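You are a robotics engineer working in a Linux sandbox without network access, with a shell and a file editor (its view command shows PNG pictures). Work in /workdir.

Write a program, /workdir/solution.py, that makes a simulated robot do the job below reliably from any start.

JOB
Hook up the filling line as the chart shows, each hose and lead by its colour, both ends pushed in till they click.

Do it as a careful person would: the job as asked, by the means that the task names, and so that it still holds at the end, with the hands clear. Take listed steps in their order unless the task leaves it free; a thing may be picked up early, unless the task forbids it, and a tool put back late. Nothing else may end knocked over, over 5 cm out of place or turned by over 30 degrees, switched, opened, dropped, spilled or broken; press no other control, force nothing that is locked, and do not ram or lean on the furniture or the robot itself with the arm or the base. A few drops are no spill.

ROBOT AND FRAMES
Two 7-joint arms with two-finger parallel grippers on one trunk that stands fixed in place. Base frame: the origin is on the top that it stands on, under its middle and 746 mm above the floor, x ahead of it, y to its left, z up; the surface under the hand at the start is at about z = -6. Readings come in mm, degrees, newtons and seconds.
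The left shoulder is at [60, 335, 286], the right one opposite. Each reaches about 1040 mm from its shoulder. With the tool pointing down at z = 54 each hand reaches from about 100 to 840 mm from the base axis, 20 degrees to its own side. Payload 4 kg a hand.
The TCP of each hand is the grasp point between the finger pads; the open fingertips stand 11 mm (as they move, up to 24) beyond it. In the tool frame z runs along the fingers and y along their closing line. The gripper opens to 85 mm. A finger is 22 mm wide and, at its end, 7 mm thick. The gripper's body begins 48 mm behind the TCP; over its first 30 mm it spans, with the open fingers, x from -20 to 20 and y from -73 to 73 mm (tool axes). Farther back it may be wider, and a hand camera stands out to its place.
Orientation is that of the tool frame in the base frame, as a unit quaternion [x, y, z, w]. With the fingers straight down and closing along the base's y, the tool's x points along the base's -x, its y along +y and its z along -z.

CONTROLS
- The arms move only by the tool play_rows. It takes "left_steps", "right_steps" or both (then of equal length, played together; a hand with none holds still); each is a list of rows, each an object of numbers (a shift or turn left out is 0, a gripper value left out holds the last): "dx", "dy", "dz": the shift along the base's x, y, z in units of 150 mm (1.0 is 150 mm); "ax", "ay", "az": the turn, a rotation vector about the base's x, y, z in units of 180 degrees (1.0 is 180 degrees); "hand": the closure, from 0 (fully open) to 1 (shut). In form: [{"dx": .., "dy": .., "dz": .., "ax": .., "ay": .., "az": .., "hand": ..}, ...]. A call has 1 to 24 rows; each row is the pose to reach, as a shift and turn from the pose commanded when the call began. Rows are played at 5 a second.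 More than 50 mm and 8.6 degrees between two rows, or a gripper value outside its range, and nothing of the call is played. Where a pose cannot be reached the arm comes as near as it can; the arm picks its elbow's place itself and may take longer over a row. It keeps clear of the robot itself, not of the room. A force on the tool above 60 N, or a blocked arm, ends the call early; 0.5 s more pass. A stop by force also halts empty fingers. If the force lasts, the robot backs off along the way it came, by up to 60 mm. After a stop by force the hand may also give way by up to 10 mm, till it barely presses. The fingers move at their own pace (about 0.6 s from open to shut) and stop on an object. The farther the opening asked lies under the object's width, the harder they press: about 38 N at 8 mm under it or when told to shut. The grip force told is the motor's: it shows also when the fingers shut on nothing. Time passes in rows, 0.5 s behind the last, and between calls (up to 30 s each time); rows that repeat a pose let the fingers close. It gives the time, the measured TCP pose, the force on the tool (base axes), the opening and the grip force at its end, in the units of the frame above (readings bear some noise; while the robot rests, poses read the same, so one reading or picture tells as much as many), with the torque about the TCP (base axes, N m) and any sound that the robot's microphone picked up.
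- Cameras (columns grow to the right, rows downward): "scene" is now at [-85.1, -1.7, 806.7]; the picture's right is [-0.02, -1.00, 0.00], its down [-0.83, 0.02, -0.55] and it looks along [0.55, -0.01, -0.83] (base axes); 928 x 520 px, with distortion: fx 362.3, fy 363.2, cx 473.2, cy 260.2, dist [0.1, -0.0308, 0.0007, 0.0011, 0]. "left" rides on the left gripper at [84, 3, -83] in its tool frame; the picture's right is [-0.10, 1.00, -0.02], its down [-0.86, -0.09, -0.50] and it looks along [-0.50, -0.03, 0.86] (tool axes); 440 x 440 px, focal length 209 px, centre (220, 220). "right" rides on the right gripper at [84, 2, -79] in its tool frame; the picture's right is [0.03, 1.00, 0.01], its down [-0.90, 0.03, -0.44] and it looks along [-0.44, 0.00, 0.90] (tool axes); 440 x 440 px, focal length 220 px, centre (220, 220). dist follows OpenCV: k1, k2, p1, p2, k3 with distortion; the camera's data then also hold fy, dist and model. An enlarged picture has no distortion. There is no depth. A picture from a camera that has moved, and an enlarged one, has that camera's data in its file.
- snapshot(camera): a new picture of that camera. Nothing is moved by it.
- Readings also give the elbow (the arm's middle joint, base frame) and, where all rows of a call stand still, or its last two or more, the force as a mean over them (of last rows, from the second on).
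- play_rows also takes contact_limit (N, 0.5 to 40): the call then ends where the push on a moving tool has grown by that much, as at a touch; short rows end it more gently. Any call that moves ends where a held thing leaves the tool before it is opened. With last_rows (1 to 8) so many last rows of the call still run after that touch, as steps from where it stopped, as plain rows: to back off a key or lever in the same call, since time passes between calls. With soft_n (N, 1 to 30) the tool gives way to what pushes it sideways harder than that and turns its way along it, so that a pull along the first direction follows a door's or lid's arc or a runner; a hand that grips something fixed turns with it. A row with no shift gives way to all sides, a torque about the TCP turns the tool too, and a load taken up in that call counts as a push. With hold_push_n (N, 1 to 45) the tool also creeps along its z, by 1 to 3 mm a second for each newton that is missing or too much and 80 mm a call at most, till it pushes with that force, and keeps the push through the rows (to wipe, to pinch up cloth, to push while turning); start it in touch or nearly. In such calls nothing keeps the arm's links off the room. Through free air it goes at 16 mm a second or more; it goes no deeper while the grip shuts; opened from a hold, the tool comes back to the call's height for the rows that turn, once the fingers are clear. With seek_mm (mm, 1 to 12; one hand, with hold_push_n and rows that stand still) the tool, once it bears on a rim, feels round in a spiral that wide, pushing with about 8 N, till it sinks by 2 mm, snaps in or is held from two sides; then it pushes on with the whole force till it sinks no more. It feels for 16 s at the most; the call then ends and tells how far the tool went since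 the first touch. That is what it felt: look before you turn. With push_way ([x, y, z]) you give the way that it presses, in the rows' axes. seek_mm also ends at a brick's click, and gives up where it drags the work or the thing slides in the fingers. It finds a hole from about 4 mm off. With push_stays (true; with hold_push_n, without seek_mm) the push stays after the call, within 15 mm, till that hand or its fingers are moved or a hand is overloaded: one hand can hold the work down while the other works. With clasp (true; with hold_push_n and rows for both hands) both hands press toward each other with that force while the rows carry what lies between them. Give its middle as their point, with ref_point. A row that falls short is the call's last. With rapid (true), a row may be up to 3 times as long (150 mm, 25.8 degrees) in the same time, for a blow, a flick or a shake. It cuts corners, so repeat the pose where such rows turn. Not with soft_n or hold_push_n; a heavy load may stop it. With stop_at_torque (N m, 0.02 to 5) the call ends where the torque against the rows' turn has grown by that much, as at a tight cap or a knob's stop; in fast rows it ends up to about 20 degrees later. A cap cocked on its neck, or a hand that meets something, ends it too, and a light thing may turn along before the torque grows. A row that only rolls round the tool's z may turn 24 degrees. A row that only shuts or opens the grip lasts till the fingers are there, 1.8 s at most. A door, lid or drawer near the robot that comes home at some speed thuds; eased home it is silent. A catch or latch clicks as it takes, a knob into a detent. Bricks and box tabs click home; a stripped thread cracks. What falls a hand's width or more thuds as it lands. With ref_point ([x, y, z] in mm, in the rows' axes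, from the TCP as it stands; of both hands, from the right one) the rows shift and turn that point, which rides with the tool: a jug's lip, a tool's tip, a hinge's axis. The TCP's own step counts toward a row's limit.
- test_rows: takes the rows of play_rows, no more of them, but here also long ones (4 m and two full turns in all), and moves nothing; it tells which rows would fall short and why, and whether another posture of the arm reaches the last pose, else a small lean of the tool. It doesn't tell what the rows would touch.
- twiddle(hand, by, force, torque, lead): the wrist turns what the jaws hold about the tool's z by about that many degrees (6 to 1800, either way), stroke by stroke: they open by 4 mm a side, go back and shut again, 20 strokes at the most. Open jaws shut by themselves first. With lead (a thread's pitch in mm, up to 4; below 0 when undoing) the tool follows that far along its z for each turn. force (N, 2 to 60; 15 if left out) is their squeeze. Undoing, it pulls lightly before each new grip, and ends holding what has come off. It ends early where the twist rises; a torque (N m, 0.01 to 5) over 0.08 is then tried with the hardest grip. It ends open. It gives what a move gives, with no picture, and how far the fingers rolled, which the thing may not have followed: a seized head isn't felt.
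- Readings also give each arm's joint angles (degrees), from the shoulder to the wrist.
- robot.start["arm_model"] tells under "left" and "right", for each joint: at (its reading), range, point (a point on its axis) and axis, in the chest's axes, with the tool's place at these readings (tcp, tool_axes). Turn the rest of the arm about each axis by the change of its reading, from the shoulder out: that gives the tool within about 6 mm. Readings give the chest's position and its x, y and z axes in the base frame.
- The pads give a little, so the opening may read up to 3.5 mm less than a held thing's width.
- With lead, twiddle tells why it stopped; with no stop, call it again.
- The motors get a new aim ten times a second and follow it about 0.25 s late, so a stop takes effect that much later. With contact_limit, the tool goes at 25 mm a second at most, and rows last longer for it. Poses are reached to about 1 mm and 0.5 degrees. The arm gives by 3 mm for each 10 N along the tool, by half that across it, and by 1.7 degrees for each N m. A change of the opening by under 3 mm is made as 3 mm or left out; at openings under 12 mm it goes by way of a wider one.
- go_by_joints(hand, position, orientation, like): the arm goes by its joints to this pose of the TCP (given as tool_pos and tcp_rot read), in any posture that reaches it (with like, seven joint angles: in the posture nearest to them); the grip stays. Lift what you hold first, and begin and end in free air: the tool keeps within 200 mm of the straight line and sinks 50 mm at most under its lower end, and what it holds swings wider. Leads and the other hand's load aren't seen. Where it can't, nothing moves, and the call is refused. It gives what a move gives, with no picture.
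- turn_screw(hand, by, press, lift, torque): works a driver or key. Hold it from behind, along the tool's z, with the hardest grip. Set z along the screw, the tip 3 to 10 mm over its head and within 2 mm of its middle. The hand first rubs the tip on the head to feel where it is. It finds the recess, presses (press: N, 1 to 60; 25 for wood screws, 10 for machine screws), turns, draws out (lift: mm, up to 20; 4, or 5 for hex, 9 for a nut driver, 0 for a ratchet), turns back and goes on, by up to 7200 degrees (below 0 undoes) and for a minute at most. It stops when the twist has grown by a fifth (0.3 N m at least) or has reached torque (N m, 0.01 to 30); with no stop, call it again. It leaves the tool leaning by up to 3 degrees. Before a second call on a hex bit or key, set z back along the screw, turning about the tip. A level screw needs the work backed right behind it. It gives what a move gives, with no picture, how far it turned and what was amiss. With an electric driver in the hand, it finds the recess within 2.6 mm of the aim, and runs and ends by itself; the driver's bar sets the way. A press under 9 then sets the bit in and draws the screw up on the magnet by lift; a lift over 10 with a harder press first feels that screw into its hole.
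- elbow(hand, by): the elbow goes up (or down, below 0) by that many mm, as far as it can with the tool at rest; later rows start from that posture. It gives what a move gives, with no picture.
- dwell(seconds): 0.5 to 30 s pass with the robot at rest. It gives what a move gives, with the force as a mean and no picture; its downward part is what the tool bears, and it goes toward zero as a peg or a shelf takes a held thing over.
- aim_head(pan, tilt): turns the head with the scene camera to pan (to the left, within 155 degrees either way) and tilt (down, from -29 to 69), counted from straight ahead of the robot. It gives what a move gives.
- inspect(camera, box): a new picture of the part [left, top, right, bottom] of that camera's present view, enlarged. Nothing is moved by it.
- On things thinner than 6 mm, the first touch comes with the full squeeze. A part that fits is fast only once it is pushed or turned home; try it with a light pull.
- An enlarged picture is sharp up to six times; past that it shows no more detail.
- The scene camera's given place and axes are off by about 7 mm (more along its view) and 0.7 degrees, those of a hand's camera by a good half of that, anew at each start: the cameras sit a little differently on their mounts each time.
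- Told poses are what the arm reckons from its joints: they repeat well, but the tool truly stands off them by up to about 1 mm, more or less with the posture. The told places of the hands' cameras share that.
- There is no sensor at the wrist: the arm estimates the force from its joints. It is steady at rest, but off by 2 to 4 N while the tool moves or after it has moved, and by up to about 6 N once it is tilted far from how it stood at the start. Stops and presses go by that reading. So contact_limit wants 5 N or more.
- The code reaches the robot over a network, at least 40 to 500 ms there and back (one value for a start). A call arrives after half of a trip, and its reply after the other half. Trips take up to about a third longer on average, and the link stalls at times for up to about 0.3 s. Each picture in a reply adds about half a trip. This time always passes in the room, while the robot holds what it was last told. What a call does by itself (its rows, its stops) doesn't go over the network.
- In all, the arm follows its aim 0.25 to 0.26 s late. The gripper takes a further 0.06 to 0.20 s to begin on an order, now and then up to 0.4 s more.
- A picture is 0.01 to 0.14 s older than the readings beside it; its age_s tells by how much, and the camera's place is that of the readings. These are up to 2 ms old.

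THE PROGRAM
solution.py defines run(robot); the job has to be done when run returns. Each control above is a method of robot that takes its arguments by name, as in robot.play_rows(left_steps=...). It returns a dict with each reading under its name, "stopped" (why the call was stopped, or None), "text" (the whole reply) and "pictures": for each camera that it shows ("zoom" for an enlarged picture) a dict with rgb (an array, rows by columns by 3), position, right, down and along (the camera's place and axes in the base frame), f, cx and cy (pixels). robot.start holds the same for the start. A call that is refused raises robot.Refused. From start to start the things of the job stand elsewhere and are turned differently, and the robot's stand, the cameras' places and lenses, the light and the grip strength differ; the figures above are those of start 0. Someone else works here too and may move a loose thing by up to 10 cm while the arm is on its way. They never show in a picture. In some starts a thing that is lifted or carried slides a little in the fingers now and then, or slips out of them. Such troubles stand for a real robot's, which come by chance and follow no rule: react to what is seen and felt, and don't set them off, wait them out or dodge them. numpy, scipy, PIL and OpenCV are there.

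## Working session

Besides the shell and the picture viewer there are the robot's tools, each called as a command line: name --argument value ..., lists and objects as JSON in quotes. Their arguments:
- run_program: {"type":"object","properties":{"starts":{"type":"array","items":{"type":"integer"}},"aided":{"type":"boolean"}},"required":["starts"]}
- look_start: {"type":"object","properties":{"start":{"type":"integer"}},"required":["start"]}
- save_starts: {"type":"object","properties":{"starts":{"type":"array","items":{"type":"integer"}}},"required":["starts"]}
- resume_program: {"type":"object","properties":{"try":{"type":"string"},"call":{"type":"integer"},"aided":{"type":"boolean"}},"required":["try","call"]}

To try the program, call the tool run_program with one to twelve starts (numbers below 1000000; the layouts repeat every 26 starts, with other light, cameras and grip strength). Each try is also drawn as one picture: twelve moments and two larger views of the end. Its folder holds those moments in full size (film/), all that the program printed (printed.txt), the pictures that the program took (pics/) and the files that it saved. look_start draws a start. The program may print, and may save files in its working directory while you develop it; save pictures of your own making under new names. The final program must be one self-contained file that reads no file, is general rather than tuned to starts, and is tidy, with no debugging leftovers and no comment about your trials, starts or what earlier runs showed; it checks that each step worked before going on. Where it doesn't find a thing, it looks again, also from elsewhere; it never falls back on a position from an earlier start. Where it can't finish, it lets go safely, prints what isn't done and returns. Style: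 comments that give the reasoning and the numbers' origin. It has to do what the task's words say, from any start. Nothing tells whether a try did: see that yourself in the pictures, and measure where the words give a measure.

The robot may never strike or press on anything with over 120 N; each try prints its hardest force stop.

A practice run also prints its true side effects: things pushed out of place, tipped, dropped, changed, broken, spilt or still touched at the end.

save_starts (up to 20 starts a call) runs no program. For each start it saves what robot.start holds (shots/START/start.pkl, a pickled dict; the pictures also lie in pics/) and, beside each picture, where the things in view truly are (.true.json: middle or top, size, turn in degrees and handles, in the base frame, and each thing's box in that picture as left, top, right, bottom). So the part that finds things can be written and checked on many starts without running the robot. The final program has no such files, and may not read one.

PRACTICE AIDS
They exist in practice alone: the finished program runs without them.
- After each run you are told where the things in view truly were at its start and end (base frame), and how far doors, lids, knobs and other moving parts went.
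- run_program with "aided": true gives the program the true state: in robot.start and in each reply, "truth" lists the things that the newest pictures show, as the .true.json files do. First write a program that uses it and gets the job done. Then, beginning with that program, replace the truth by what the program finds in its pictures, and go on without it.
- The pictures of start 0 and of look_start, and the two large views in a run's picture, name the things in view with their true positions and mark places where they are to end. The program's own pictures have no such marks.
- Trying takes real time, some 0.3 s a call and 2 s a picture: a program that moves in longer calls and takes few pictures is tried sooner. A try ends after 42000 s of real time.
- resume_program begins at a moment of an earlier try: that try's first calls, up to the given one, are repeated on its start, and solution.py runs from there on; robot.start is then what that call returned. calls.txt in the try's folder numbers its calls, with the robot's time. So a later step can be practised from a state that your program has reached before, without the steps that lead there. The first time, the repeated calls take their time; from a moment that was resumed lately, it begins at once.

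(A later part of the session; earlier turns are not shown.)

```bash
cd /workdir && cat src/d_kin.py
```

```text
# ---------------------------------------------------------------------------------- the arms

JOINT_GIVE = np.array([1.05, 0.4, 1.1, 1.25, 3.2, 2.5, 2.5]) / 1000  # radians for each N m, as the joints read under load


class Kinematics:
    """One arm. With all joints at zero it points straight up and its axes are z, y, z, y, z, y, z."""

    def __init__(self, model, chest):
        points = np.array(model["point"] + [model["tcp"]], float) + chest
        axes = np.array(model["axis"], float)
        tool = np.array(model["tool_axes"], float).T
        for i in range(7):
            back = turn(-model["at"][i] * unit(axes[i]))
            points[i + 1:] = (points[i + 1:] - points[i]) @ back.T + points[i]
            axes[i + 1:] = axes[i + 1:] @ back.T
            tool = back @ tool
        self.sign = np.sign(axes[np.arange(7), [2, 1, 2, 1, 2, 1, 2]])
        self.root, self.links, self.tool = points[0], np.diff(points, axis=0), np.round(tool)
        self.low, self.high = np.array(model["range"], float).T
        self.shoulder = np.array([points[0, 0], points[0, 1], points[1, 2]])
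        self.upper, self.fore, self.hand = np.diff(points[1::2, 2])

    def forward(self, q):
        """The seven joints' points and the TCP (..., 8, 3), and the tool's axes."""
        q = np.asarray(q, float) * self.sign
        rot = np.eye(3)
        points = [np.broadcast_to(self.root, q.shape[:-1] + (3,))]
        for i, axis in enumerate("zyzyzyz"):
            rot = rot @ spin(axis, q[..., i])
            points.append(points[-1] + rot @ self.links[i])
        return np.stack(points, -2), rot @ self.tool

    def jacobian(self, q):
        """How the TCP shifts (m) and turns (rad) for a radian of each joint: (..., 7, 6)."""
        points, rot = self.forward(np.asarray(q)[..., None, :] + np.vstack([np.zeros(7), np.eye(7) * 1e-3]))
        twist = rot[..., 1:, :, :] @ np.swapaxes(rot[..., :1, :, :], -1, -2)
        shift = (points[..., 1:, 7, :] - points[..., :1, 7, :]) / 1000
        return np.concatenate([shift, twist[..., [2, 0, 1], [1, 2, 0]]], -1) / np.radians(1e-3)

    def strength(self, q, way):
        """How hard the tool can push that way: a wrist joint stalls at a good 8 N m."""
        return 8.2 / abs(self.jacobian(q)[..., 4:, :3] @ way).max(-1)

    def margin(self, q):
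        """How far the joint nearest to its stop is from it."""
        return np.minimum(q - self.low, self.high - q).min(-1)

    @staticmethod
    def _zyz(m, flip):
        first = np.arctan2(flip * m[:, 1, 2], flip * m[:, 0, 2])
        middle = flip * np.arccos(np.clip(m[:, 2, 2], -1, 1))
        last = np.arctan2(flip * m[:, 2, 1], -flip * m[:, 2, 0])
        return np.degrees(np.stack([first, middle, last], -1))

    def postures(self, tool):
        """All postures that put the TCP there: the elbow swung round the line from the shoulder
        to the wrist, with the shoulder and the wrist each folded either way."""
        swing, shoulder_flip, wrist_flip = (g.ravel() for g in np.meshgrid(
            np.radians(np.arange(-80, 81, 8.0)), (1.0, -1.0), (1.0, -1.0)))
        wrist = tool.pos - tool.rot[:, 2] * self.hand
        aim = np.tile(wrist, (len(swing), 1))
        # The closed form leaves out the joints' sideways offsets (13 mm); two more rounds mend that.
        for _ in range(3):
            span = length(aim - self.shoulder)
            way = (aim - self.shoulder) / span[:, None]
            bend = np.arccos(np.clip((span ** 2 - self.upper ** 2 - self.fore ** 2)
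                                     / (2 * self.upper * self.fore), -1, 1))
            lift = np.arctan2(self.fore * np.sin(bend), self.upper + self.fore * np.cos(bend))
            side = unit(np.cross([0, 0, 1.0], unit(wrist - self.shoulder)))
            up = unit(np.cross(way, side))
            out = np.cos(swing)[:, None] * up + np.sin(swing)[:, None] * np.cross(up, way)
            along = np.cos(lift)[:, None] * way + np.sin(lift)[:, None] * out
            hinge = np.cross(out, way)
            upper = np.stack([np.cross(hinge, along), hinge, along], -1)
            rest = (upper @ spin("y", np.degrees(bend))).transpose(0, 2, 1) @ tool.rot @ self.tool.T
            q = np.c_[self._zyz(upper, shoulder_flip), np.degrees(bend), self._zyz(rest, wrist_flip)] * self.sign
            miss = tool.pos - self.forward(q)[0][:, 7]
            aim += miss
        return q[(length(miss) < 2) & (self.margin(q) > 4)]


def fingertip(gap):
    """How far the fingertips stand beyond the TCP. They swing on 57 mm links: 11 open, 24 shut."""
    return np.sqrt(57.15 ** 2 - (gap / 2 - 5.4) ** 2) - 33.2


def hand_balls(gap):
    """Balls (x, y, z, radius) in the tool's frame that cover the fingers, gripper and cameras."""
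    tip, half = fingertip(gap), gap / 2
    balls = [(0, 0, -100, 44), (0, 0, -140, 48), (50, 0, -100, 24), (88, 0, -92, 30), (50, 28, -160, 32), (50, -28, -160, 32)]
    for side in (1, -1):
        balls += [(x, side * (half + 3.5), tip - z, 4) for x in (-7, 7) for z in (4, 22)]
        balls += [(0, side * y, z, 17) for y, z in np.linspace((half + 17, tip - 52), (56, -69), 3)]  # the linkage
        balls += [(0, side * 20, -62, 21)]
    return np.array(balls, float)


def finger_solids(gap):
    """The corners of the fingers' parts in the tool's frame, to mask them in the hand's pictures."""
    tip, half = fingertip(gap), gap / 2
    parts = [(13, [(half - 1.5, tip + 2.5), (half + 10, tip + 2.5), (half - 1.5, tip - 40), (half + 15, tip - 40)]),
             (22, [(half - 1, tip - 35), (half + 18, tip - 35), (half + 36, tip - 50), (78, -75), (0, -75)]),
             (22, [(0, -46), (45, -46), (45, -75), (0, -75)])]
    return [np.array([(x, side * y, z) for x in (-wide, wide) for y, z in outline], float)
            for wide, outline in parts for side in (1, -1)]


def to_segment(points, a, b):
    share = np.clip(((points - a) * (b - a)).sum(-1) / np.maximum(((b - a) ** 2).sum(-1), 1e-9), 0, 1)
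    return length(points - a - share[..., None] * (b - a))


def winding_way(first, last, targets, share):
    """A way through a cramped place, or None: from both ends, ways grow toward the targets and
    toward each other till two meet. share tells how much of a straight piece is clear."""
    trees = [[first]], [[last]]
    for n, target in enumerate(targets):
        for tree in trees[n % 2], trees[1 - n % 2]:
            way = tree[length([way[-1] for way in tree] - target).argmin()]
            gone = share(way[-1], target)
            target = way[-1] + gone * (target - way[-1])
            tree.append(way + [target])
        if gone == 1:
            short, rest = [first], trees[0][-1][1:] + trees[1][-1][-2::-1]
            while rest:
                skip = max([0] + [k for k, q in enumerate(rest) if share(short[-1], q) == 1])
                short, rest = short + [rest[skip]], rest[skip + 1:]
            return short
    return None


# The head's mast as capsules (end, end, radius): its foot with the turning plate, and its pole.
MAST = [(np.array([0, 0, 0.0]), np.array([0, 0, 90.0]), 56), (np.array([-40, 0, 105.0]), np.array([50, 0, 105.0]), 30),
        (np.array([-10, 0, 110.0]), np.array([-100, 0, 800.0]), 30)]
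# An arm folded over its own column, with the shoulder and the wrist each turned in one of three ways.
PARKED = np.array([(*shoulder, 72.0, *wrist, 0) for shoulder in ((0, -24, 0), (155, 24, 160), (-155, 24, -160))
                   for wrist in ((0, 103), (158, -103), (-158, -103))])
PAD_HALF = 11.0  # half a finger's width
FREE_HEIGHT = 100.0  # the TCP travels at least so high over the bench, clear of all cords


class Arm:
    """One arm: its readings, its planning and its moves."""

    def __init__(self, rig, name):
        start = rig.robot.start
        self.rig, self.name = rig, name
        self.kin = Kinematics(start["arm_model"][name], np.array(start["chest position"]))
        self.aim = self.pose  # the commanded pose, from which rows count
        self.lens = View(start["pictures"][name])
        self.mount = self.pose.inverse() @ self.lens.told
        self.mount_error = Pose(np.zeros(3))  # the camera's true place, in the frame of its told one

    def _read(self, what):
        return np.array(self.rig.readings[f"{self.name}_{what}"], float)

    @property
    def pose(self):
        return Pose(self._read("tool_pos"), Rot.from_quat(self._read("tcp_rot")).as_matrix())

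    @property
    def joints(self):
        return self._read("joint angles")

    @property
    def force(self):
        return self._read("wrist_force")

    @property
    def gap(self):
        return float(self._read("finger_gap"))

    @property
    def other(self):
        return self.rig.arms[HANDS[1 - HANDS.index(self.name)]]

    @property
    def parked(self):
        """The posture in which it is parked, or would be from here."""
        here = self.joints
        nearest = np.append(PARKED[length(PARKED - here).argmin(), :6], np.clip(here[6], -155, 155))
        return nearest if abs(nearest - here).max() > 12 else here

    def capsules(self, q=None):
        """Column, shoulder, upper arm, forearm and hand as they stand, or in that posture: (end, end, radius)."""
        p = self.kin.forward(self.joints if q is None else q)[0]
        foot = np.append(self.kin.shoulder[:2], 0.0)
        return [(foot, p[1], 50), (p[1], p[1], 72), (p[1], p[3], 58), (p[3], p[5], 58), (p[5], p[6], 58), (p[6], p[7], 100)]

    # --- planning

    def clearance(self, q, gap, others=None):
        """Free room round the arm's links and round its hand, for each posture, with the other arm
        as it stands or in that posture."""
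        p, rot = self.kin.forward(q)
        balls = hand_balls(gap)
        hand = p[:, 7, None] + np.einsum("nij,kj->nki", rot, balls[:, :3])
        links = np.stack([p[:, a] + s * (p[:, b] - p[:, a]) for a, b, shares in (
            (1, 3, (0.4, 0.6, 0.8, 1.0)), (3, 5, (0.25, 0.5, 0.75, 1.0)), (5, 6, (0.35, 0.7))) for s in shares], 1)
        points = np.concatenate([links, hand], 1)
        # The links are 45 mm in radius and up to 70 over a joint; 10 more allow for the elbow's drift.
        radii = np.concatenate([[58, 58, 62, 78, 60, 55, 55, 66, 52, 50], balls[:, 3]])
        room = np.minimum(self.rig.room_distance(points), points[..., 2] - self.rig.bench + 3)  # a fingertip may touch the bench
        for a, b, radius in MAST + self.other.capsules(others):
            room = np.minimum(room, to_segment(points, a, b) - radius - 10)
        own = [(a, b, r) for a, b, r in self.capsules()[:2]] + [(p[:, 1, None], p[:, 3, None], 50)]
        for a, b, radius in own:
            room[:, 7:] = np.minimum(room[:, 7:], to_segment(points[:, 7:], a, b) - radius - 10)
        room -= radii
        return room[:, :10].min(1), room[:, 10:].min(1)

    def options(self, tool, gap):
        """The clear postures for a pose, with a cost for being near a stop, a singularity or a thing."""
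        q = self.kin.postures(tool)
        q = q[(q[:, 3] > 16) & (abs(q[:, 5]) > 8)]
        if not len(q):
            return q, np.zeros(0)
        links, hand = self.clearance(q, gap, self.other.parked)  # one arm is parked before the other works
        cost = (3 * ramp(self.kin.margin(q), 18, 4) ** 2 + 2 * ramp(abs(q[:, 5]), 25, 8) ** 2
                + 2 * ramp(q[:, 3], 45, 16) ** 2 + 3 * ramp(links, 50, 0) ** 2)
        clear = (links > 0) & (hand > 0)
        return q[clear], cost[clear]

    def plan(self, tools, gap, from_here=False, push=None):
        """The cheapest smooth run of postures through these poses as (cost, postures), or None.
        The cost is roughly in seconds. With from_here, the first follows smoothly on the present one.
        push is a force that the last should be able to give."""
        last, total, steps = self.joints[None], np.zeros(1), []
        for tool in tools:
            q, cost = self.options(tool, gap)
            if not len(q):
                return None
            change = abs(q[:, None] - last[None])
            through = total + change.max(-1) / 40 + length(change) / 60
            if steps or from_here:
                through = through + np.where(change.max(-1) > 45, np.inf, (change.max(-1) / 30) ** 2)
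            last, total = q, through.min(1) + cost * 4 / (len(tools) + 3)
            if not np.isfinite(total).any():
                return None
            steps.append((q, through.argmin(1)))
        if push is not None:
            total = total + 2 * np.maximum(length(push) - self.kin.strength(last, unit(push)), 0)
        k, run = total.argmin(), []
        for q, came_from in reversed(steps):
            run.insert(0, q[k])
            k = came_from[k]
        return total.min(), run

    def _route(self, goal, may_be_straight):
        """A short, clear way to a posture, straight in the joints or by way of others; None if none
        is found. Each call gives another."""
        here, rng = self.joints, self.rig.rng
        ends = np.array([here, goal])
        floor = min(self.rig.bench + FREE_HEIGHT, *(self.kin.forward(ends)[0][:, 7, 2] - 5))
        at_ends = np.array(self.clearance(ends, self.gap))[:, None]

        def share(a, b):
            """How much of the way from a to b is clear: by 5 mm for the links and 12 for the hand,
            less only near an end that is itself tighter."""
            q = np.linspace(a, b, int(abs(b - a).max() / 2.5) + 2)
            least = np.minimum((at_ends - 1 + length(q[:, None] - ends) / 5).min(-1), [[5], [12]])
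            clear = (self.kin.forward(q)[0][:, 7, 2] >= floor) & (self.clearance(q, self.gap) >= least).all(0)
            return 1 if clear.all() else max(clear.argmin() - 2, 0) / len(q)

        if may_be_straight and share(here, goal) == 1:
            return [here, goal]
        vias = here + rng.uniform(0, 1, (1200, 1)) * (goal - here) + rng.uniform(5, 50, (1200, 1)) * rng.normal(size=(1200, 7))
        vias[::2, 1] *= rng.uniform(0.4, 1, 600)  # there is more room with the shoulder raised
        vias = np.clip(vias, self.kin.low + 12, self.kin.high - 6)
        few = vias[:300]
        firsts, lasts = few[[share(here, via) == 1 for via in few]], few[[share(via, goal) == 1 for via in few]]
        between = length(firsts[:, None] - lasts)
        total = length(firsts - here)[:, None] + between + 15 * (between > 0) + length(goal - lasts)
        for i, j in zip(*np.unravel_index(np.argsort(total, axis=None)[:600], total.shape)):
            if share(firsts[i], lasts[j]) == 1:
                return [here, firsts[i], lasts[j], goal] if between[i, j] else [here, firsts[i], goal]
        return winding_way(here, goal, vias, share)

    # --- moving

    def _by_joints(self, q, tool=None):
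        if tool is None:
            points, rot = self.kin.forward(q)
            tool = Pose(points[7], rot)
        reply = self.rig.call("go_by_joints", hand=self.name, position=tool.pos.tolist(),
                              orientation=Rot.from_matrix(tool.rot).as_quat().tolist(), like=q.tolist())
        self.aim = self.pose if reply["stopped"] else tool
        if reply["stopped"]:
            raise Trouble(f"the {self.name} arm was stopped: {reply['stopped']}")

    def _legs(self, a, b):
        """Postures from a to b, so close that the robot keeps to the checked way (the last joint only
        rolls the tool). It refuses a leg on which the tool, or the wrist behind a level hand, sinks by 50 mm."""
        points, rot = self.kin.forward(np.linspace(a, b, 9))
        wrist, tool = points[:, 5, 2], points[:, 7, 2]
        sinks = max(min(tool[0], tool[-1]) - tool.min(), (wrist[0] - wrist[-1] - max(tool[0] - tool[-1], 0)) * (rot[-1, 2, 2] > -0.3))
        count = int(np.ceil(max(abs(b - a)[:6].max() / 50, abs(b - a)[6] / 120, sinks / 40)))
        if count < 2:
            return [b]
        stops = np.linspace(a, b, count + 1)
        return [q for ends in zip(stops, stops[1:]) for q in self._legs(*ends)]

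    def travel(self, goal, tool=None):
        """Go to a posture through free air."""
        for attempt in range(6):
            way = self._route(goal, attempt == 0)
            if way is None:
                continue
            try:
                for q in [q for ends in zip(way, way[1:]) for q in self._legs(*ends)][:-1]:
                    self._by_joints(q)
                self._by_joints(goal, tool)
                return
            except self.rig.robot.Refused as refusal:
                print(f"The {self.name} arm tries another way: {refusal}")
        raise Trouble(f"the {self.name} arm finds no clear way")

    def go(self, tool):
        """Go to a pose through free air; False if no clear posture reaches it."""
        plan = self.plan([tool], self.gap)
        if plan:
            self.travel(plan[1][0], tool)
        return plan is not None

    def brace(self, tools, push):
        """With the tool at rest, swing the elbow to where the arm can go on through these poses and
        then give that push: two wrist joints have to share it."""
        plan = self.plan([self.aim] * 4 + tools, self.gap, from_here=True, push=push)
        for q in plan[1][:4] if plan else []:
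            if abs(q - self.joints).max() > 7:
                self._by_joints(q, self.aim)

    def glide(self, *tools, step=20.0, gap=None, limit=None):
        """Move the tool through these poses on straight lines, step mm a row. With a limit it stops
        where it meets that force. True if it got to the end."""
        poses, last = [], self.aim
        for tool in tools:
            shift, rotvec = tool.pos - last.pos, turn_vector(tool.rot @ last.rot.T)
            count = int(np.ceil(max(length(shift) / step, length(rotvec) / 6.0, 0.1)))
            poses += [Pose(last.pos + s * shift, turn(s * rotvec) @ last.rot) for s in np.arange(1, count + 1) / count]
            last = tool
        for first in range(0, len(poses), 24):
            part, rows = poses[first:first + 24], []
            for pose in part:
                numbers = np.r_[(pose.pos - self.aim.pos) / 150, turn_vector(pose.rot @ self.aim.rot.T) / 180]
                rows.append(dict(zip(("dx", "dy", "dz", "ax", "ay", "az"), numbers.tolist())))
                if gap is not None:
                    rows[-1]["hand"] = float(np.clip(1 - gap / 85, 0, 1))
            guard = {} if limit is None else {"contact_limit": limit}
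            if self.rig.call("play_rows", **{f"{self.name}_steps": rows}, **guard)["stopped"]:
                self.aim = self.pose
                return False
            self.aim = part[-1]
        return True

    def settle(self, tool, limit=None):
        """Reach a pose closely: the arm stops up to 1 mm off its aim, so aim past by what is missing."""
        if not self.glide(tool, limit=limit):
            return False
        for _ in range(4):
            lack, twist = tool.pos - self.pose.pos, turn_vector(tool.rot @ self.pose.rot.T)
            if length(lack) < 0.2 and length(twist) < 0.3 or length(self.aim.pos + lack - tool.pos) > 4:
                break
            self.glide(Pose(self.aim.pos + lack, turn(twist) @ self.aim.rot))
        return True

    def set_gap(self, gap):
        if gap == 0 or abs(self.gap - gap) > 2.5:
            self.glide(self.aim, self.aim, gap=gap)

    def rise(self):
        """Up out of the cords, slowly, if it can be to 200 mm, where no hooked-up one reaches the fingers.
        A cord round a finger clings while it is taut: so draw back from the sockets, and give way to a pull."""
        if self.aim.pos[2] > self.rig.bench + FREE_HEIGHT:
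            return
        x, _, z = self.rig.line.into(self.aim.pos)
        back, inward = min(-70 - x, 0) * self.rig.line.ahead, unit((self.kin.shoulder - self.aim.pos) * (1, 1, 0))
        over = self.aim.shifted((FREE_HEIGHT - z) * UP)
        ways = [[over, over.shifted(back + 25 * UP), over.shifted(back + higher * UP + nearer * inward)]
                for higher, nearer in ((100, 0), (100, 70), (60, 100))]
        way = next((way for way in ways if self.plan(way, self.gap, from_here=True)), [over.shifted(25 * UP)])
        print("  rise", self.name, self.rig.line.into(self.aim.pos).round(), (way[-1].pos - over.pos).round())  #dev
        for limit in (8, 8, 8, 12, 20, 35):
            if self.glide(*(tool for tool in way[:-1] if tool.pos[2] > self.aim.pos[2]), way[-1], limit=limit):
                return
            slackened = self.aim.shifted(25 * unit(self.force))
            if length(self.force) > 5 and len(self.options(slackened, self.gap)[0]):  # a free hand may read 5 N
                self.glide(slackened, limit=8)

    def park(self):
        """Fold the arm over its own column: there it hides nothing and is out of the other's way."""
        if abs(self.parked - self.joints).any():
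            self.rise()
            self.travel(self.parked)


class Rig:
    """The robot: its newest readings, what it heard, its cameras and the room round it."""

    def __init__(self, robot):
        self.robot, self.readings, self.heard = robot, dict(robot.start), ""
        self.arms = {name: Arm(self, name) for name in HANDS}
        self.head = View(robot.start["pictures"]["scene"])
        self.line, self.rng = None, np.random.default_rng(0)
        self.plugged = {}  # socket's number: whether its plug is known to be home

    def call(self, control, **arguments):
        reply = getattr(self.robot, control)(**arguments)
        self.readings.update(reply)
        self.heard += str(reply.get("heard") or "")
        return reply

    @property
    def bench(self):
        return 0.0 if self.line is None else self.line.pos[2]

    def room_distance(self, points):
        """From these points to the nearest device, or plug that sits in one."""
        if self.line is None:
            return np.full(points.shape[:-1], 1e3)
        local = self.line.into(points)
        return np.min([distance_to_line(local)] + [to_segment(local, SOCKET_PLACES[k], SOCKET_PLACES[k] - (30, 0, 0)) - 8
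                                                   for k in self.plugged], 0)

    def look(self, camera, points=None, margin=0.0):
        """A new picture; with points, enlarged to hold them and so many mm round them."""
        arm = self.arms.get(camera)
        if points is None:
            view = View(self.call("snapshot", camera=camera)["pictures"][camera])
            if arm is None:
                self.head = view
        else:
            lens = self.head if arm is None else arm.lens
            if arm is not None:
                lens.pose = arm.pose @ arm.mount @ arm.mount_error
            points = np.atleast_2d(points)
            uv, pad = lens.project(points), margin * lens.pixels_per_mm(points)[:, None]
            low, high = np.clip((uv - pad).min(0), 0, lens.size), np.clip((uv + pad).max(0), 0, lens.size)
            half = np.maximum((high - low) / 2, lens.size / 12)  # past six times it gets no sharper
            middle = np.clip((low + high) / 2, half, lens.size - half)
            box = np.round(np.r_[middle - half, middle + half]).astype(int).tolist()
            view = View(self.call("inspect", camera=camera, box=box)["pictures"]["zoom"])
        if arm is not None:
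            view.pose = view.told @ arm.mount_error
        self._mask_robot(view, arm)
        return view

    def _mask_robot(self, view, own):
        """Mark where the robot shows, for its white arms and black fingers look like the leads."""
        solids, capsules = [], list(MAST)
        for arm in self.arms.values():
            capsules += arm.capsules()[:3] if arm is own else arm.capsules()
            x, y, _ = arm.kin.shoulder
            solids.append(np.array([(x + a, y + b, self.bench) for a in (-62, 62) for b in (-62, 62)]))  # its foot plate
        if own is not None:
            solids += [own.pose.out(corners) for corners in finger_solids(own.gap)]
        for corners in solids:
            if view.pose.into(corners)[:, 2].min() > 5:
                cv2.fillConvexPoly(view.hidden, cv2.convexHull(view.project(corners).astype(np.int32)), 1)
        ball = unit(np.array([p for p in itertools.product((-1, 0, 1), repeat=3) if any(p)]))
        for a, b, radius in capsules:
            for centre in np.linspace(a, b, int(2 * length(b - a) / radius) + 1):
                corners = centre + 1.08 * radius * ball
                if view.pose.into(corners)[:, 2].min() > 60:
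                    cv2.fillConvexPoly(view.hidden, cv2.convexHull(view.project(corners).astype(np.int32)), 1)
```

```bash
cd /workdir && cat src/i_move.py src/g_cords.py
```

```text
# ------------------------------------------------------------------- planning grasps and carries

FINGER = 7.0  # a fingertip's thickness
PINCH = Pose([-5 - PAD_HALF, 0, 0])  # the middle of the pads on a plug
CARRY_HEIGHT = 75.0  # of a carried plug: the fingertips then pass 15 mm over those in their sockets
BARE = 12.0  # so many mm2 of clutter are only blur
USUAL_PUSH, HARDEST_PUSH = 34.0, 47.0  # most plugs click at under 30 N; no push fit takes over 45
BOW = 160.0  # a hooked-up cord hangs out at most so far before the devices
SWEEP = 34.0  # an opening that takes a cord together with those beside it
HOVER, LOOK = 28.0, 110.0  # heights over the grasp for the last and the first look at a plug


class Hold(namedtuple("Hold", "handle radius grip opening slide way")):
    """A way to take and move something. handle: its frame; grip: the tool in that frame; slide: how
    far ahead of the grasp the fingers come down; way: the handle's later poses."""

    @property
    def grasp(self):
        return self.handle @ self.grip

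    @property
    def tools(self):
        return [pose @ self.grip for pose in self.way]

    def over(self, height):
        """The tool that high over where it comes down, drawn up in the plane of its pads."""
        across = self.grasp.rot[:, 1]
        return self.grasp.shifted(self.slide * unit(self.handle.ahead * (1, 1, 0)) + height * unit(UP - across * across[2]))


Move = namedtuple("Move", "cost arm posture hold")


def grip_frame(radius, lean, roll, opening):
    """The tool in a plug's frame. It leans back, so that its body clears the devices and its camera
    looks over the plug at the socket. The fingers stay 5 mm behind the front and 1 mm over the bench."""
    rot = spin("x", roll) @ spin("y", -lean) @ FINGERS_DOWN
    lean, tilt = np.radians([lean, abs(roll)])
    depth = (radius - min(1.0, radius / 5) - (opening / 2 + FINGER) * np.sin(tilt)) / np.cos(tilt)
    tips = spin("x", roll) @ [-5 - PAD_HALF * np.cos(lean), 0, PAD_HALF * np.sin(lean) - depth]
    return Pose(tips - rot[:, 2] * fingertip(2 * radius), rot)


def cheapest_move(arms, choices, push=None):
    """The best of the choices (penalty, hold) that an arm can do, or None."""
    best, barred = None, set()
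    for penalty, hold in sorted(choices, key=lambda choice: choice[0]):
        if best is not None and penalty + 3 > best.cost:
            break
        for arm in arms:
            if (arm, hold[:5]) in barred or not all(len(arm.options(tool, hold.opening)[0]) for tool in (hold.grasp, hold.over(0))):
                barred.add((arm, hold[:5]))
            elif len(arm.options(hold.tools[-1], hold.opening)[0]):
                plan = arm.plan([hold.over(LOOK), hold.over(HOVER), hold.grasp] + hold.tools, hold.opening, push=push)
                if plan and (best is None or plan[0] / 3 + penalty < best.cost):
                    best = Move(plan[0] / 3 + penalty, arm, plan[1][0], hold)
    return best


def carry_way(line, plug, k, swing, detour, roll):
    """A plug's poses from the bench into socket k: up, across to a place that far before the socket
    while it turns by swing, then forward and down. It turns about its cord, so as not to pull on it."""
    start = line.inverse() @ plug
    way = [Pose([*start.pos[:2], CARRY_HEIGHT], start.rot)]
    first, last = start.out(KNEE), KNEE + (-detour, SOCKETS[k].y, 0)
    for s in np.linspace(0, 1, int(max(length(last - first) / 70, abs(swing) / 25)) + 2):
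        knee = Pose.aimed(last + (first - last) * (1 - s) ** 1.5, s * swing - swing, (1 - s) * start.rise, s * roll)
        x, y, _ = knee.out(-KNEE)
        way.append(Pose([min(x, -detour), y, CARRY_HEIGHT], knee.rot))
    way += [Pose.aimed(SOCKET_PLACES[k] + (x, 0, z), 0, 0, roll) for x, z in ((-34, CARRY_HEIGHT - SOCKET_HEIGHT), (-34, 0), (0, 0))]
    way = [line @ pose for pose in way]
    for pose in way[:-4]:  # far out, the arm reaches that high only with its wrist drawn back
        pose.rot = turn(15 * ramp(length(pose.pos), 550, 750) * unit(np.cross(pose.pos, UP))) @ pose.rot
    return way


def landings(bench, colour, handle, radius, bold):
    """Where the fingers can come down on the bare bench, as (penalty, opening, slide). If a cord lies
    beside the handle, they come down ahead of it or behind it and shove the cord off as they slide
    to their place. With bold, the least cluttered place will do where none is bare."""
    wide, narrow = 2 * radius + 12, 2 * radius + 6

    def clutter(opening, slide):
        outside = opening / 2 + FINGER + (5 if opening == wide else 1.5)  # wide only where there is room to spare
        snagged = any(length(place - (handle @ PINCH).out([slide, 0, 0])) < 8 and opening >= width for place, width in bench.snags)
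        return bench.clutter(colour, handle, slide - 29, slide - 2, radius + 1.5, outside) + 500 * snagged

    if clutter(narrow, 0) < BARE:
        return [(penalty, opening, 0) for penalty, opening in enumerate((wide, narrow)) if clutter(opening, 0) < BARE]
    areas = {slide: clutter(narrow, slide) for slide in range(-42, 61, 6)}
    nearest = [min((slide for slide in areas if slide * way > 0 and areas[slide] < BARE), key=abs, default=None) for way in (1, -1)]
    found = [(2 + abs(slide) / 12, narrow, slide + 2 * np.sign(slide)) for slide in nearest if slide is not None]
    if bold:
        found.append((12, narrow, min(areas, key=lambda slide: areas[slide] + abs(slide))))
    return found


def plan_hookup(rig, colour, plug, places, k, swing, anchor):
    """How to take a plug and bring it to socket k. places: its landings; anchor: where its cord is fast, if it is."""
    radius, choices = SHAPES[colour].body, []
    slack = 0.92 * SHAPES[colour].reach - 40  # up to this span between its knees the cord isn't taut
    for roll, end_roll, (rank, detour) in itertools.product((0, -8, 8), (0, -15, 15, -30, 30), enumerate((120, 70, 180))):
        way = carry_way(rig.line, plug, k, swing, detour, end_roll - roll)
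        spans = [0 if anchor is None else length(pose.out(KNEE) - anchor) for pose in way]
        if spans[-4] < slack and max(spans) < max(slack, spans[0] + 5):
            for (penalty, opening, slide), (lean, dislike) in itertools.product(places, ((10, 0), (20, 2), (30, 4), (5, 4))):
                if not roll or opening == places[-1][1]:
                    penalty += dislike + abs(roll) / 2 + abs(end_roll) / 7 + 1.5 * rank
                    choices.append((penalty, Hold(plug, radius, grip_frame(radius, lean, roll, opening), opening, slide, way)))
    return cheapest_move(rig.arms.values(), choices, USUAL_PUSH * rig.line.ahead)


def awkwardness(rig, bench, colour, plug, k):
    """How bad a place is for a loose plug that belongs in socket k: near the devices, other cords
    or the robot's feet, or too far for the arm that reaches that socket."""
    x, y, _ = rig.line.into(plug.pos)
    feet = np.array([arm.kin.shoulder[:2] for arm in rig.arms.values()])
    wrist, socket = plug.out([-70, 0, 0])[:2], rig.line.out(SOCKET_PLACES[k])[:2]  # the wrist reaches out 730 mm
    stretch = (ramp(length(wrist - feet), 620, 940) + ramp(length(socket - feet), 780, 1100)).min()
    to_feet = min(*length(plug.pos[:2] - feet), length(plug.pos[:2]))
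    return (10 * ramp(-x, 110, 30) + 5 * ramp(bench.clutter(colour, plug, -50, 20, 0, 35), 0, 300)
            + 10 * ramp(to_feet, 210, 90) + 15 * stretch + 100 * (x < -430 or not -900 < y < 230))


def plan_tow(rig, bench, seen, k, swing, anchor, among_bows, traps, rng):
    """How to draw a plug that can't be taken as it lies to a better place: by its body, with the
    hand at any slant, or else by its cord. Among the bows of other cords it is lifted over
    them, or from under them (traps) drawn out backward by its cord. A cord that lies nowhere alone
    is swept up with its neighbours. With rng, the choice varies."""
    colour, plug, shape = seen.colour, seen.pose, SHAPES[seen.colour]
    middle = plug @ PINCH
    spots = [(0, middle, shape.body, (0, -10, 10, -17, 17, -24, 24))]
    spots += [(5 * n + 20, Pose.aimed(seen.path[n], bearing(seen.path[n - 3] - seen.path[n + 3])), shape.cord, [0])
              for n in (4, 8, 13, 20, 28, 36) if n + 3 < len(seen.path)]
    spots = [spot for spot in spots if all(spot[0] > seen.under[other] + 40 for other in traps)]
    first = 0 if rng is None or not spots else rng.integers(len(spots))
    for bold, (slack, spot, radius, rolls) in itertools.product([False] if traps else [False, True], spots[first:] + spots[:first]):
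        goals = []
        for heading, distance in itertools.product(range(0, 360, 30), (60, 100, 150)):
            shift = distance * spin("z", heading)[:, 0]
            span, new_span = (0, 0) if anchor is None else length([spot.pos - anchor, spot.pos + shift - anchor])
            # A plug goes along with the first 60 mm of its cord, and trails after a farther part.
            trail = middle.pos - spot.pos - shift * (slack > 60)
            if new_span < max(shape.reach - slack - 15, span - 3) and (slack <= 60 or length(trail) > slack + 45):
                twist = 0 if slack else np.clip(swing, -30, 30)
                ends = Pose.aimed(spot.pos + shift + unit(trail) * slack, bearing(trail) if slack else plug.heading + twist)
                springing = max(span - new_span, 0) / distance  # a cord that is bent toward its fast end springs back
                cost = awkwardness(rig, bench, colour, ends @ PINCH.inverse(), k) + distance / 100 + 3 * springing
                cost += 10 * len(traps) * ramp(-rig.line.into(ends.pos)[0], BOW + 20, 60)
                goals.append((cost + (0 if rng is None else rng.uniform(0, 4)), shift, twist))
        choices = []
        for facing in (0, 180):
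            to_handle = Pose.aimed([0, 0, 0], facing) @ PINCH.inverse()
            handle = spot @ to_handle
            places = [place for place in landings(bench, colour, handle, max(radius, 5), bold) if not slack or place[2] == 0]
            if bold and slack:
                places = [(0, SWEEP, 0)]
            for (penalty, opening, slide), lean, roll in itertools.product(places, (0, 20, 35), rolls):
                grip, balls = grip_frame(radius, lean, roll, opening), hand_balls(opening)
                # The last look may move the grasp by some mm, so the hand wants room to spare.
                room = (rig.room_distance((handle @ grip).out(balls[:, :3])) - balls[:, 3]).min()
                penalty += lean / 20 + abs(roll) * opening / 100 + 8 * ramp(room, 10, 0)
                stages = (((0, 55), (0.5, 55), (1, 55), (1, 1)) if among_bows and not slack else  # (share of the way, lift)
                          ((0.15, 0 if roll else 18), (0.5, 18), (1, 18), (1, 1)))
                for cost, shift, twist in sorted(goals, key=lambda goal: goal[0])[:5]:
                    way = [Pose.aimed([*(spot.pos + s * shift)[:2], rig.bench + radius + lift], spot.heading + s * twist)
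                           @ to_handle for s, lift in stages]
                    choices.append((penalty + cost, Hold(handle, radius, grip, opening, slide, way)))
        move = cheapest_move(rig.arms.values(), choices)
        if move:
            return move
    return None


# ------------------------------------------------------------------- finding cords and plugs

# A plug's frame: origin in the middle of its body's front, x along its nose or pin. Its parts, as
# measured in pictures: the radii of body, pin and cord, and the lengths of pin and cord.
Shape = namedtuple("Shape", "body pin cord nose reach")
SHAPES = {"red": Shape(8, 4, 3.5, 12, 195), "yellow": Shape(8, 4, 3.5, 12, 190),
          "blue": Shape(8, 4, 3.5, 12, 310), "green": Shape(8, 4, 3.5, 12, 310),
          "white": Shape(7, 1.75, 2, 14, 340), "black": Shape(7, 2.75, 2, 9.5, 340)}
BODY, TAIL = 29.0, 36.0  # from the body's front to its back, and to where the cord begins
KNEE = np.array([-TAIL - 20, 0, 0])  # a cord runs straight for about 20 mm before it bends

# path: its cord in steps of 5 mm; under: for each colour that lies over it, how far along it first does
Sighting = namedtuple("Sighting", "colour pose score path under")


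class BenchMap:
    """Views laid flat on the bench in front of the devices, with each colour's share in each cell."""

    CELL, FAR, LEFT, RIGHT = 1.25, -540.0, 320.0, -980.0

    def __init__(self, rig, views, slack=2.0, hung=(), snags=()):
        """The views share one camera place, which may be off by slack. hung: the colours that hang
        from a socket; snags: (place, opening) where the fingers came down in vain."""
        line = self.line = rig.line
        self.eye, self.hung, self.snags = views[0].pose.pos, hung, snags
        eye = line.into(self.eye)
        x, y = np.meshgrid(np.arange(self.FAR, 10, self.CELL), np.arange(self.RIGHT, self.LEFT, self.CELL), indexing="ij")
        grid = np.stack([x, y, np.full_like(x, 7.0)], -1)
        coarse = grid[::2, ::2]
        screened = np.min([rig.room_distance(line.out(coarse + (eye - coarse) * (z - 7) / (eye[2] - 7)))
                           for z in (0, 7, SOCKET_HEIGHT, 78)], 0) < slack
        on_bench = cv2.resize(screened.astype(np.uint8), x.shape[::-1]) == 0
        self.shown, self.ratio, shine = np.zeros(x.shape, bool), np.ones(grid.shape, np.float32), np.zeros(x.shape)
        for view in views:
            rgb, shown = view.sample(line.out(grid))
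            shown &= on_bench
            if shown.any():
                bare = self._bare(rgb, shown)[shown]
                self.ratio[shown], shine[shown] = rgb[shown] / bare, ramp(bare.mean(-1), 135, 185)
                self.shown |= shown
        # White is up to twice as bright as a dull bench, but only 1.2 times as bright as one that shines.
        self.share = {name: share.astype(np.float32) for name, share in tints(self.ratio, 0.25 - 0.14 * shine).items()}
        self.cords = {name: ndimage.binary_opening(share > 0.7, np.ones((2, 2))) for name, share in self.share.items()}
        # Within 7 mm of a cord its shadow is as dark as the black lead; only the lead runs on from there.
        shaded = ndimage.distance_transform_edt(~np.any([self.cords[name] for name in COLOURS[:5]], 0)) < 7 / self.CELL
        self.cords["black"] = ndimage.binary_dilation(self.cords["black"] & ~shaded, iterations=7, mask=self.cords["black"])

    @staticmethod
    def _bare(rgb, shown):
        """The bare bench's colour at each cell, with its soft shadows: a median over 55 mm."""
        nearest = ndimage.distance_transform_edt(~shown[::3, ::3], return_distances=False, return_indices=True)
        # What isn't shown is filled by mirroring, so that a cord along its rim doesn't spread.
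        mirrored = np.clip(2 * nearest - np.indices(nearest.shape[1:]), 0, np.array(nearest.shape[1:])[:, None, None] - 1)
        small = rgb[::3, ::3][tuple(nearest)][tuple(mirrored)]
        bare = cv2.medianBlur(small.astype(np.uint8), 15).astype(np.float32)
        return np.maximum(cv2.resize(cv2.blur(bare, (5, 5)), rgb.shape[1::-1]), 8.0)

    def _at(self, layer, xy, outside=0.0):
        cells = (np.asarray(xy)[..., :2] - (self.FAR, self.RIGHT)) / self.CELL
        return ndimage.map_coordinates(layer, np.moveaxis(cells, -1, 0), output=float, order=1, cval=outside)

    def others(self, colour):
        return np.max([share for name, share in self.share.items() if name != colour], axis=0)

    def shows(self, points):
        return (self._at(self.shown, self.line.into(points)) > 0.9).all()

    def clutter(self, colour, pose, back, front, near, far):
        """The area (mm2) that cords cover in two strips, one on each side of a plug's x. The plug's
        own colour counts only behind its body. A cord that hangs may be at any height."""
        across = np.arange(near, far)
        spots = lattice(np.eye(3)[:2], np.arange(back, front), np.r_[across, -across])
        points, area = pose.out(spots), 0.0
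        sight = (self.eye - points) / (self.eye - points)[:, 2:]
        for name, cord in self.cords.items():
            heights = (0, 12, 24) if name in self.hung and name != colour else [0]
            cover = np.max([self._at(cord, self.line.into(points + height * sight)) for height in heights], 0)
            area += (cover * (name != colour or spots[:, 0] < -TAIL)).sum()
        return area

    def plugs(self, colour, least=0.45):
        """The plugs of that colour down to the least score, the surest (1) first. A plug is a patch
        of the body's size that has its cord behind it and nothing of its colour beside or ahead of it."""
        shape = SHAPES[colour]
        gloss = cv2.getStructuringElement(cv2.MORPH_ELLIPSE, (7, 7))  # a bright streak runs along the body
        bridged = cv2.morphologyEx(self.cords[colour].astype(np.float32), cv2.MORPH_CLOSE, gloss, iterations=3)
        covered = bridged * cv2.dilate(self.others(colour), np.ones((3, 3)))  # another cord may hang across it
        share = cv2.morphologyEx(np.maximum(self.share[colour], covered), cv2.MORPH_CLOSE, gloss)
        thick = cv2.blur(share, (9, 9))
        cells = np.argwhere((thick > least + 0.1) & (thick > cv2.dilate(thick, np.ones((9, 9))) - 0.15))
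        if not len(cells):
            return []
        middles = cells[::len(cells) // 4000 + 1] * self.CELL + (self.FAR, self.RIGHT)
        headings = np.arange(0, 360, 6.0)

        def probe(layer, along, across, outside=0.0):
            spots = np.stack(np.meshgrid(along, across, indexing="ij"), -1) @ spin("z", -headings)[:, None, :2, :2]
            return self._at(layer, middles[:, None, None, None] + spots, outside)

        cord = np.maximum(cv2.dilate(share, np.ones((7, 7))), 0.4 * ~self.shown)
        sides = np.array([-1, 1])
        flanks = (0.55 if colour == "white" else 0.65) * shape.body  # in shade, white is as grey as the bench
        score = (probe(share, np.linspace(-11, 13, 7), flanks * sides).min(-1).mean(-1)
                 - 0.6 * probe(share, (-12, -4, 4, 12), (shape.body + 4) * sides).mean((-1, -2))
                 - 0.3 * probe(share, (-22, -26), 7 * sides).mean((-1, -2))
                 - 0.6 * probe(share, (18, 22, 26, 32), (-4, 0, 4)).max(-1).mean(-1)
                 - 0.4 * (1 - probe(cord, (-30, -37, -44), [0], 0.4).mean((-1, -2))))
        found = []
        while score.max() > least and len(found) < 4:
            k, h = np.unravel_index(score.argmax(), score.shape)
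            local = Pose.aimed([*middles[k], shape.body], headings[h]) @ Pose([BODY / 2, 0, 0])
            path, under, firm = self._trace(colour, local)
            if firm:
                found.append(Sighting(colour, self.line @ local, score[k, h], self.line.out(path), under))
            score[length(middles - middles[k]) < 15] = 0
        return found

    def _trace(self, colour, plug):
        """Follow the cord from a plug by a beam search. Gives its path, the colours that lie over
        it, and whether it begins as a cord should."""
        step, share, shape = 5.0, self.share[colour], SHAPES[colour]
        unseen = np.maximum(self.others(colour), ~self.shown)  # there it may run on, at a small loss
        gain = cv2.blur(np.maximum(cv2.dilate(share, np.ones((2, 2))), 0.45 * unseen), (2, 2), anchor=(0, 0)) - 0.5
        paths, headings, totals = plug.out([[[-TAIL, 0, 0]]])[..., :2], np.array([plug.heading + 180]), np.zeros((1, 1))
        bends = np.arange(-36, 37, 9.0)
        for _ in range(int(shape.reach / step) - 3):
            heading = (headings[:, None] + bends).ravel()
            came = np.repeat(np.arange(len(paths)), len(bends))
            point = paths[came, -1] + step * spin("z", heading)[:, :2, 0]
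            total = totals[came, -1] + self._at(gain, point, -0.05) - np.tile((bends / 60) ** 2, len(paths))
            order = np.argsort(-total)
            _, unlike = np.unique(np.round(np.c_[point / 2, heading / 15])[order], axis=0, return_index=True)
            keep = order[np.sort(unlike)[:60]]
            paths, headings = np.concatenate([paths[came[keep]], point[keep, None]], 1), heading[keep]
            totals = np.c_[totals[came[keep]], total[keep]]
        path = paths[0, :max(totals[0].argmax(), 1) + 1]
        fine = np.concatenate([np.linspace(a, b, 5, endpoint=False) for a, b in zip(path, path[1:])])
        broken = self._at(cv2.dilate(share, np.ones((2, 2))), fine) < 0.6
        broken[:6] = False  # the ferrule
        covered = {name: broken & (self._at(self.share[name], fine) > 0.5) for name in COLOURS if name != colour}
        under = {name: int(places.argmax()) for name, places in covered.items() if places.any()}
        return np.c_[path, np.full(len(path), shape.cord)], under, totals[0, 12] > -0.7
```

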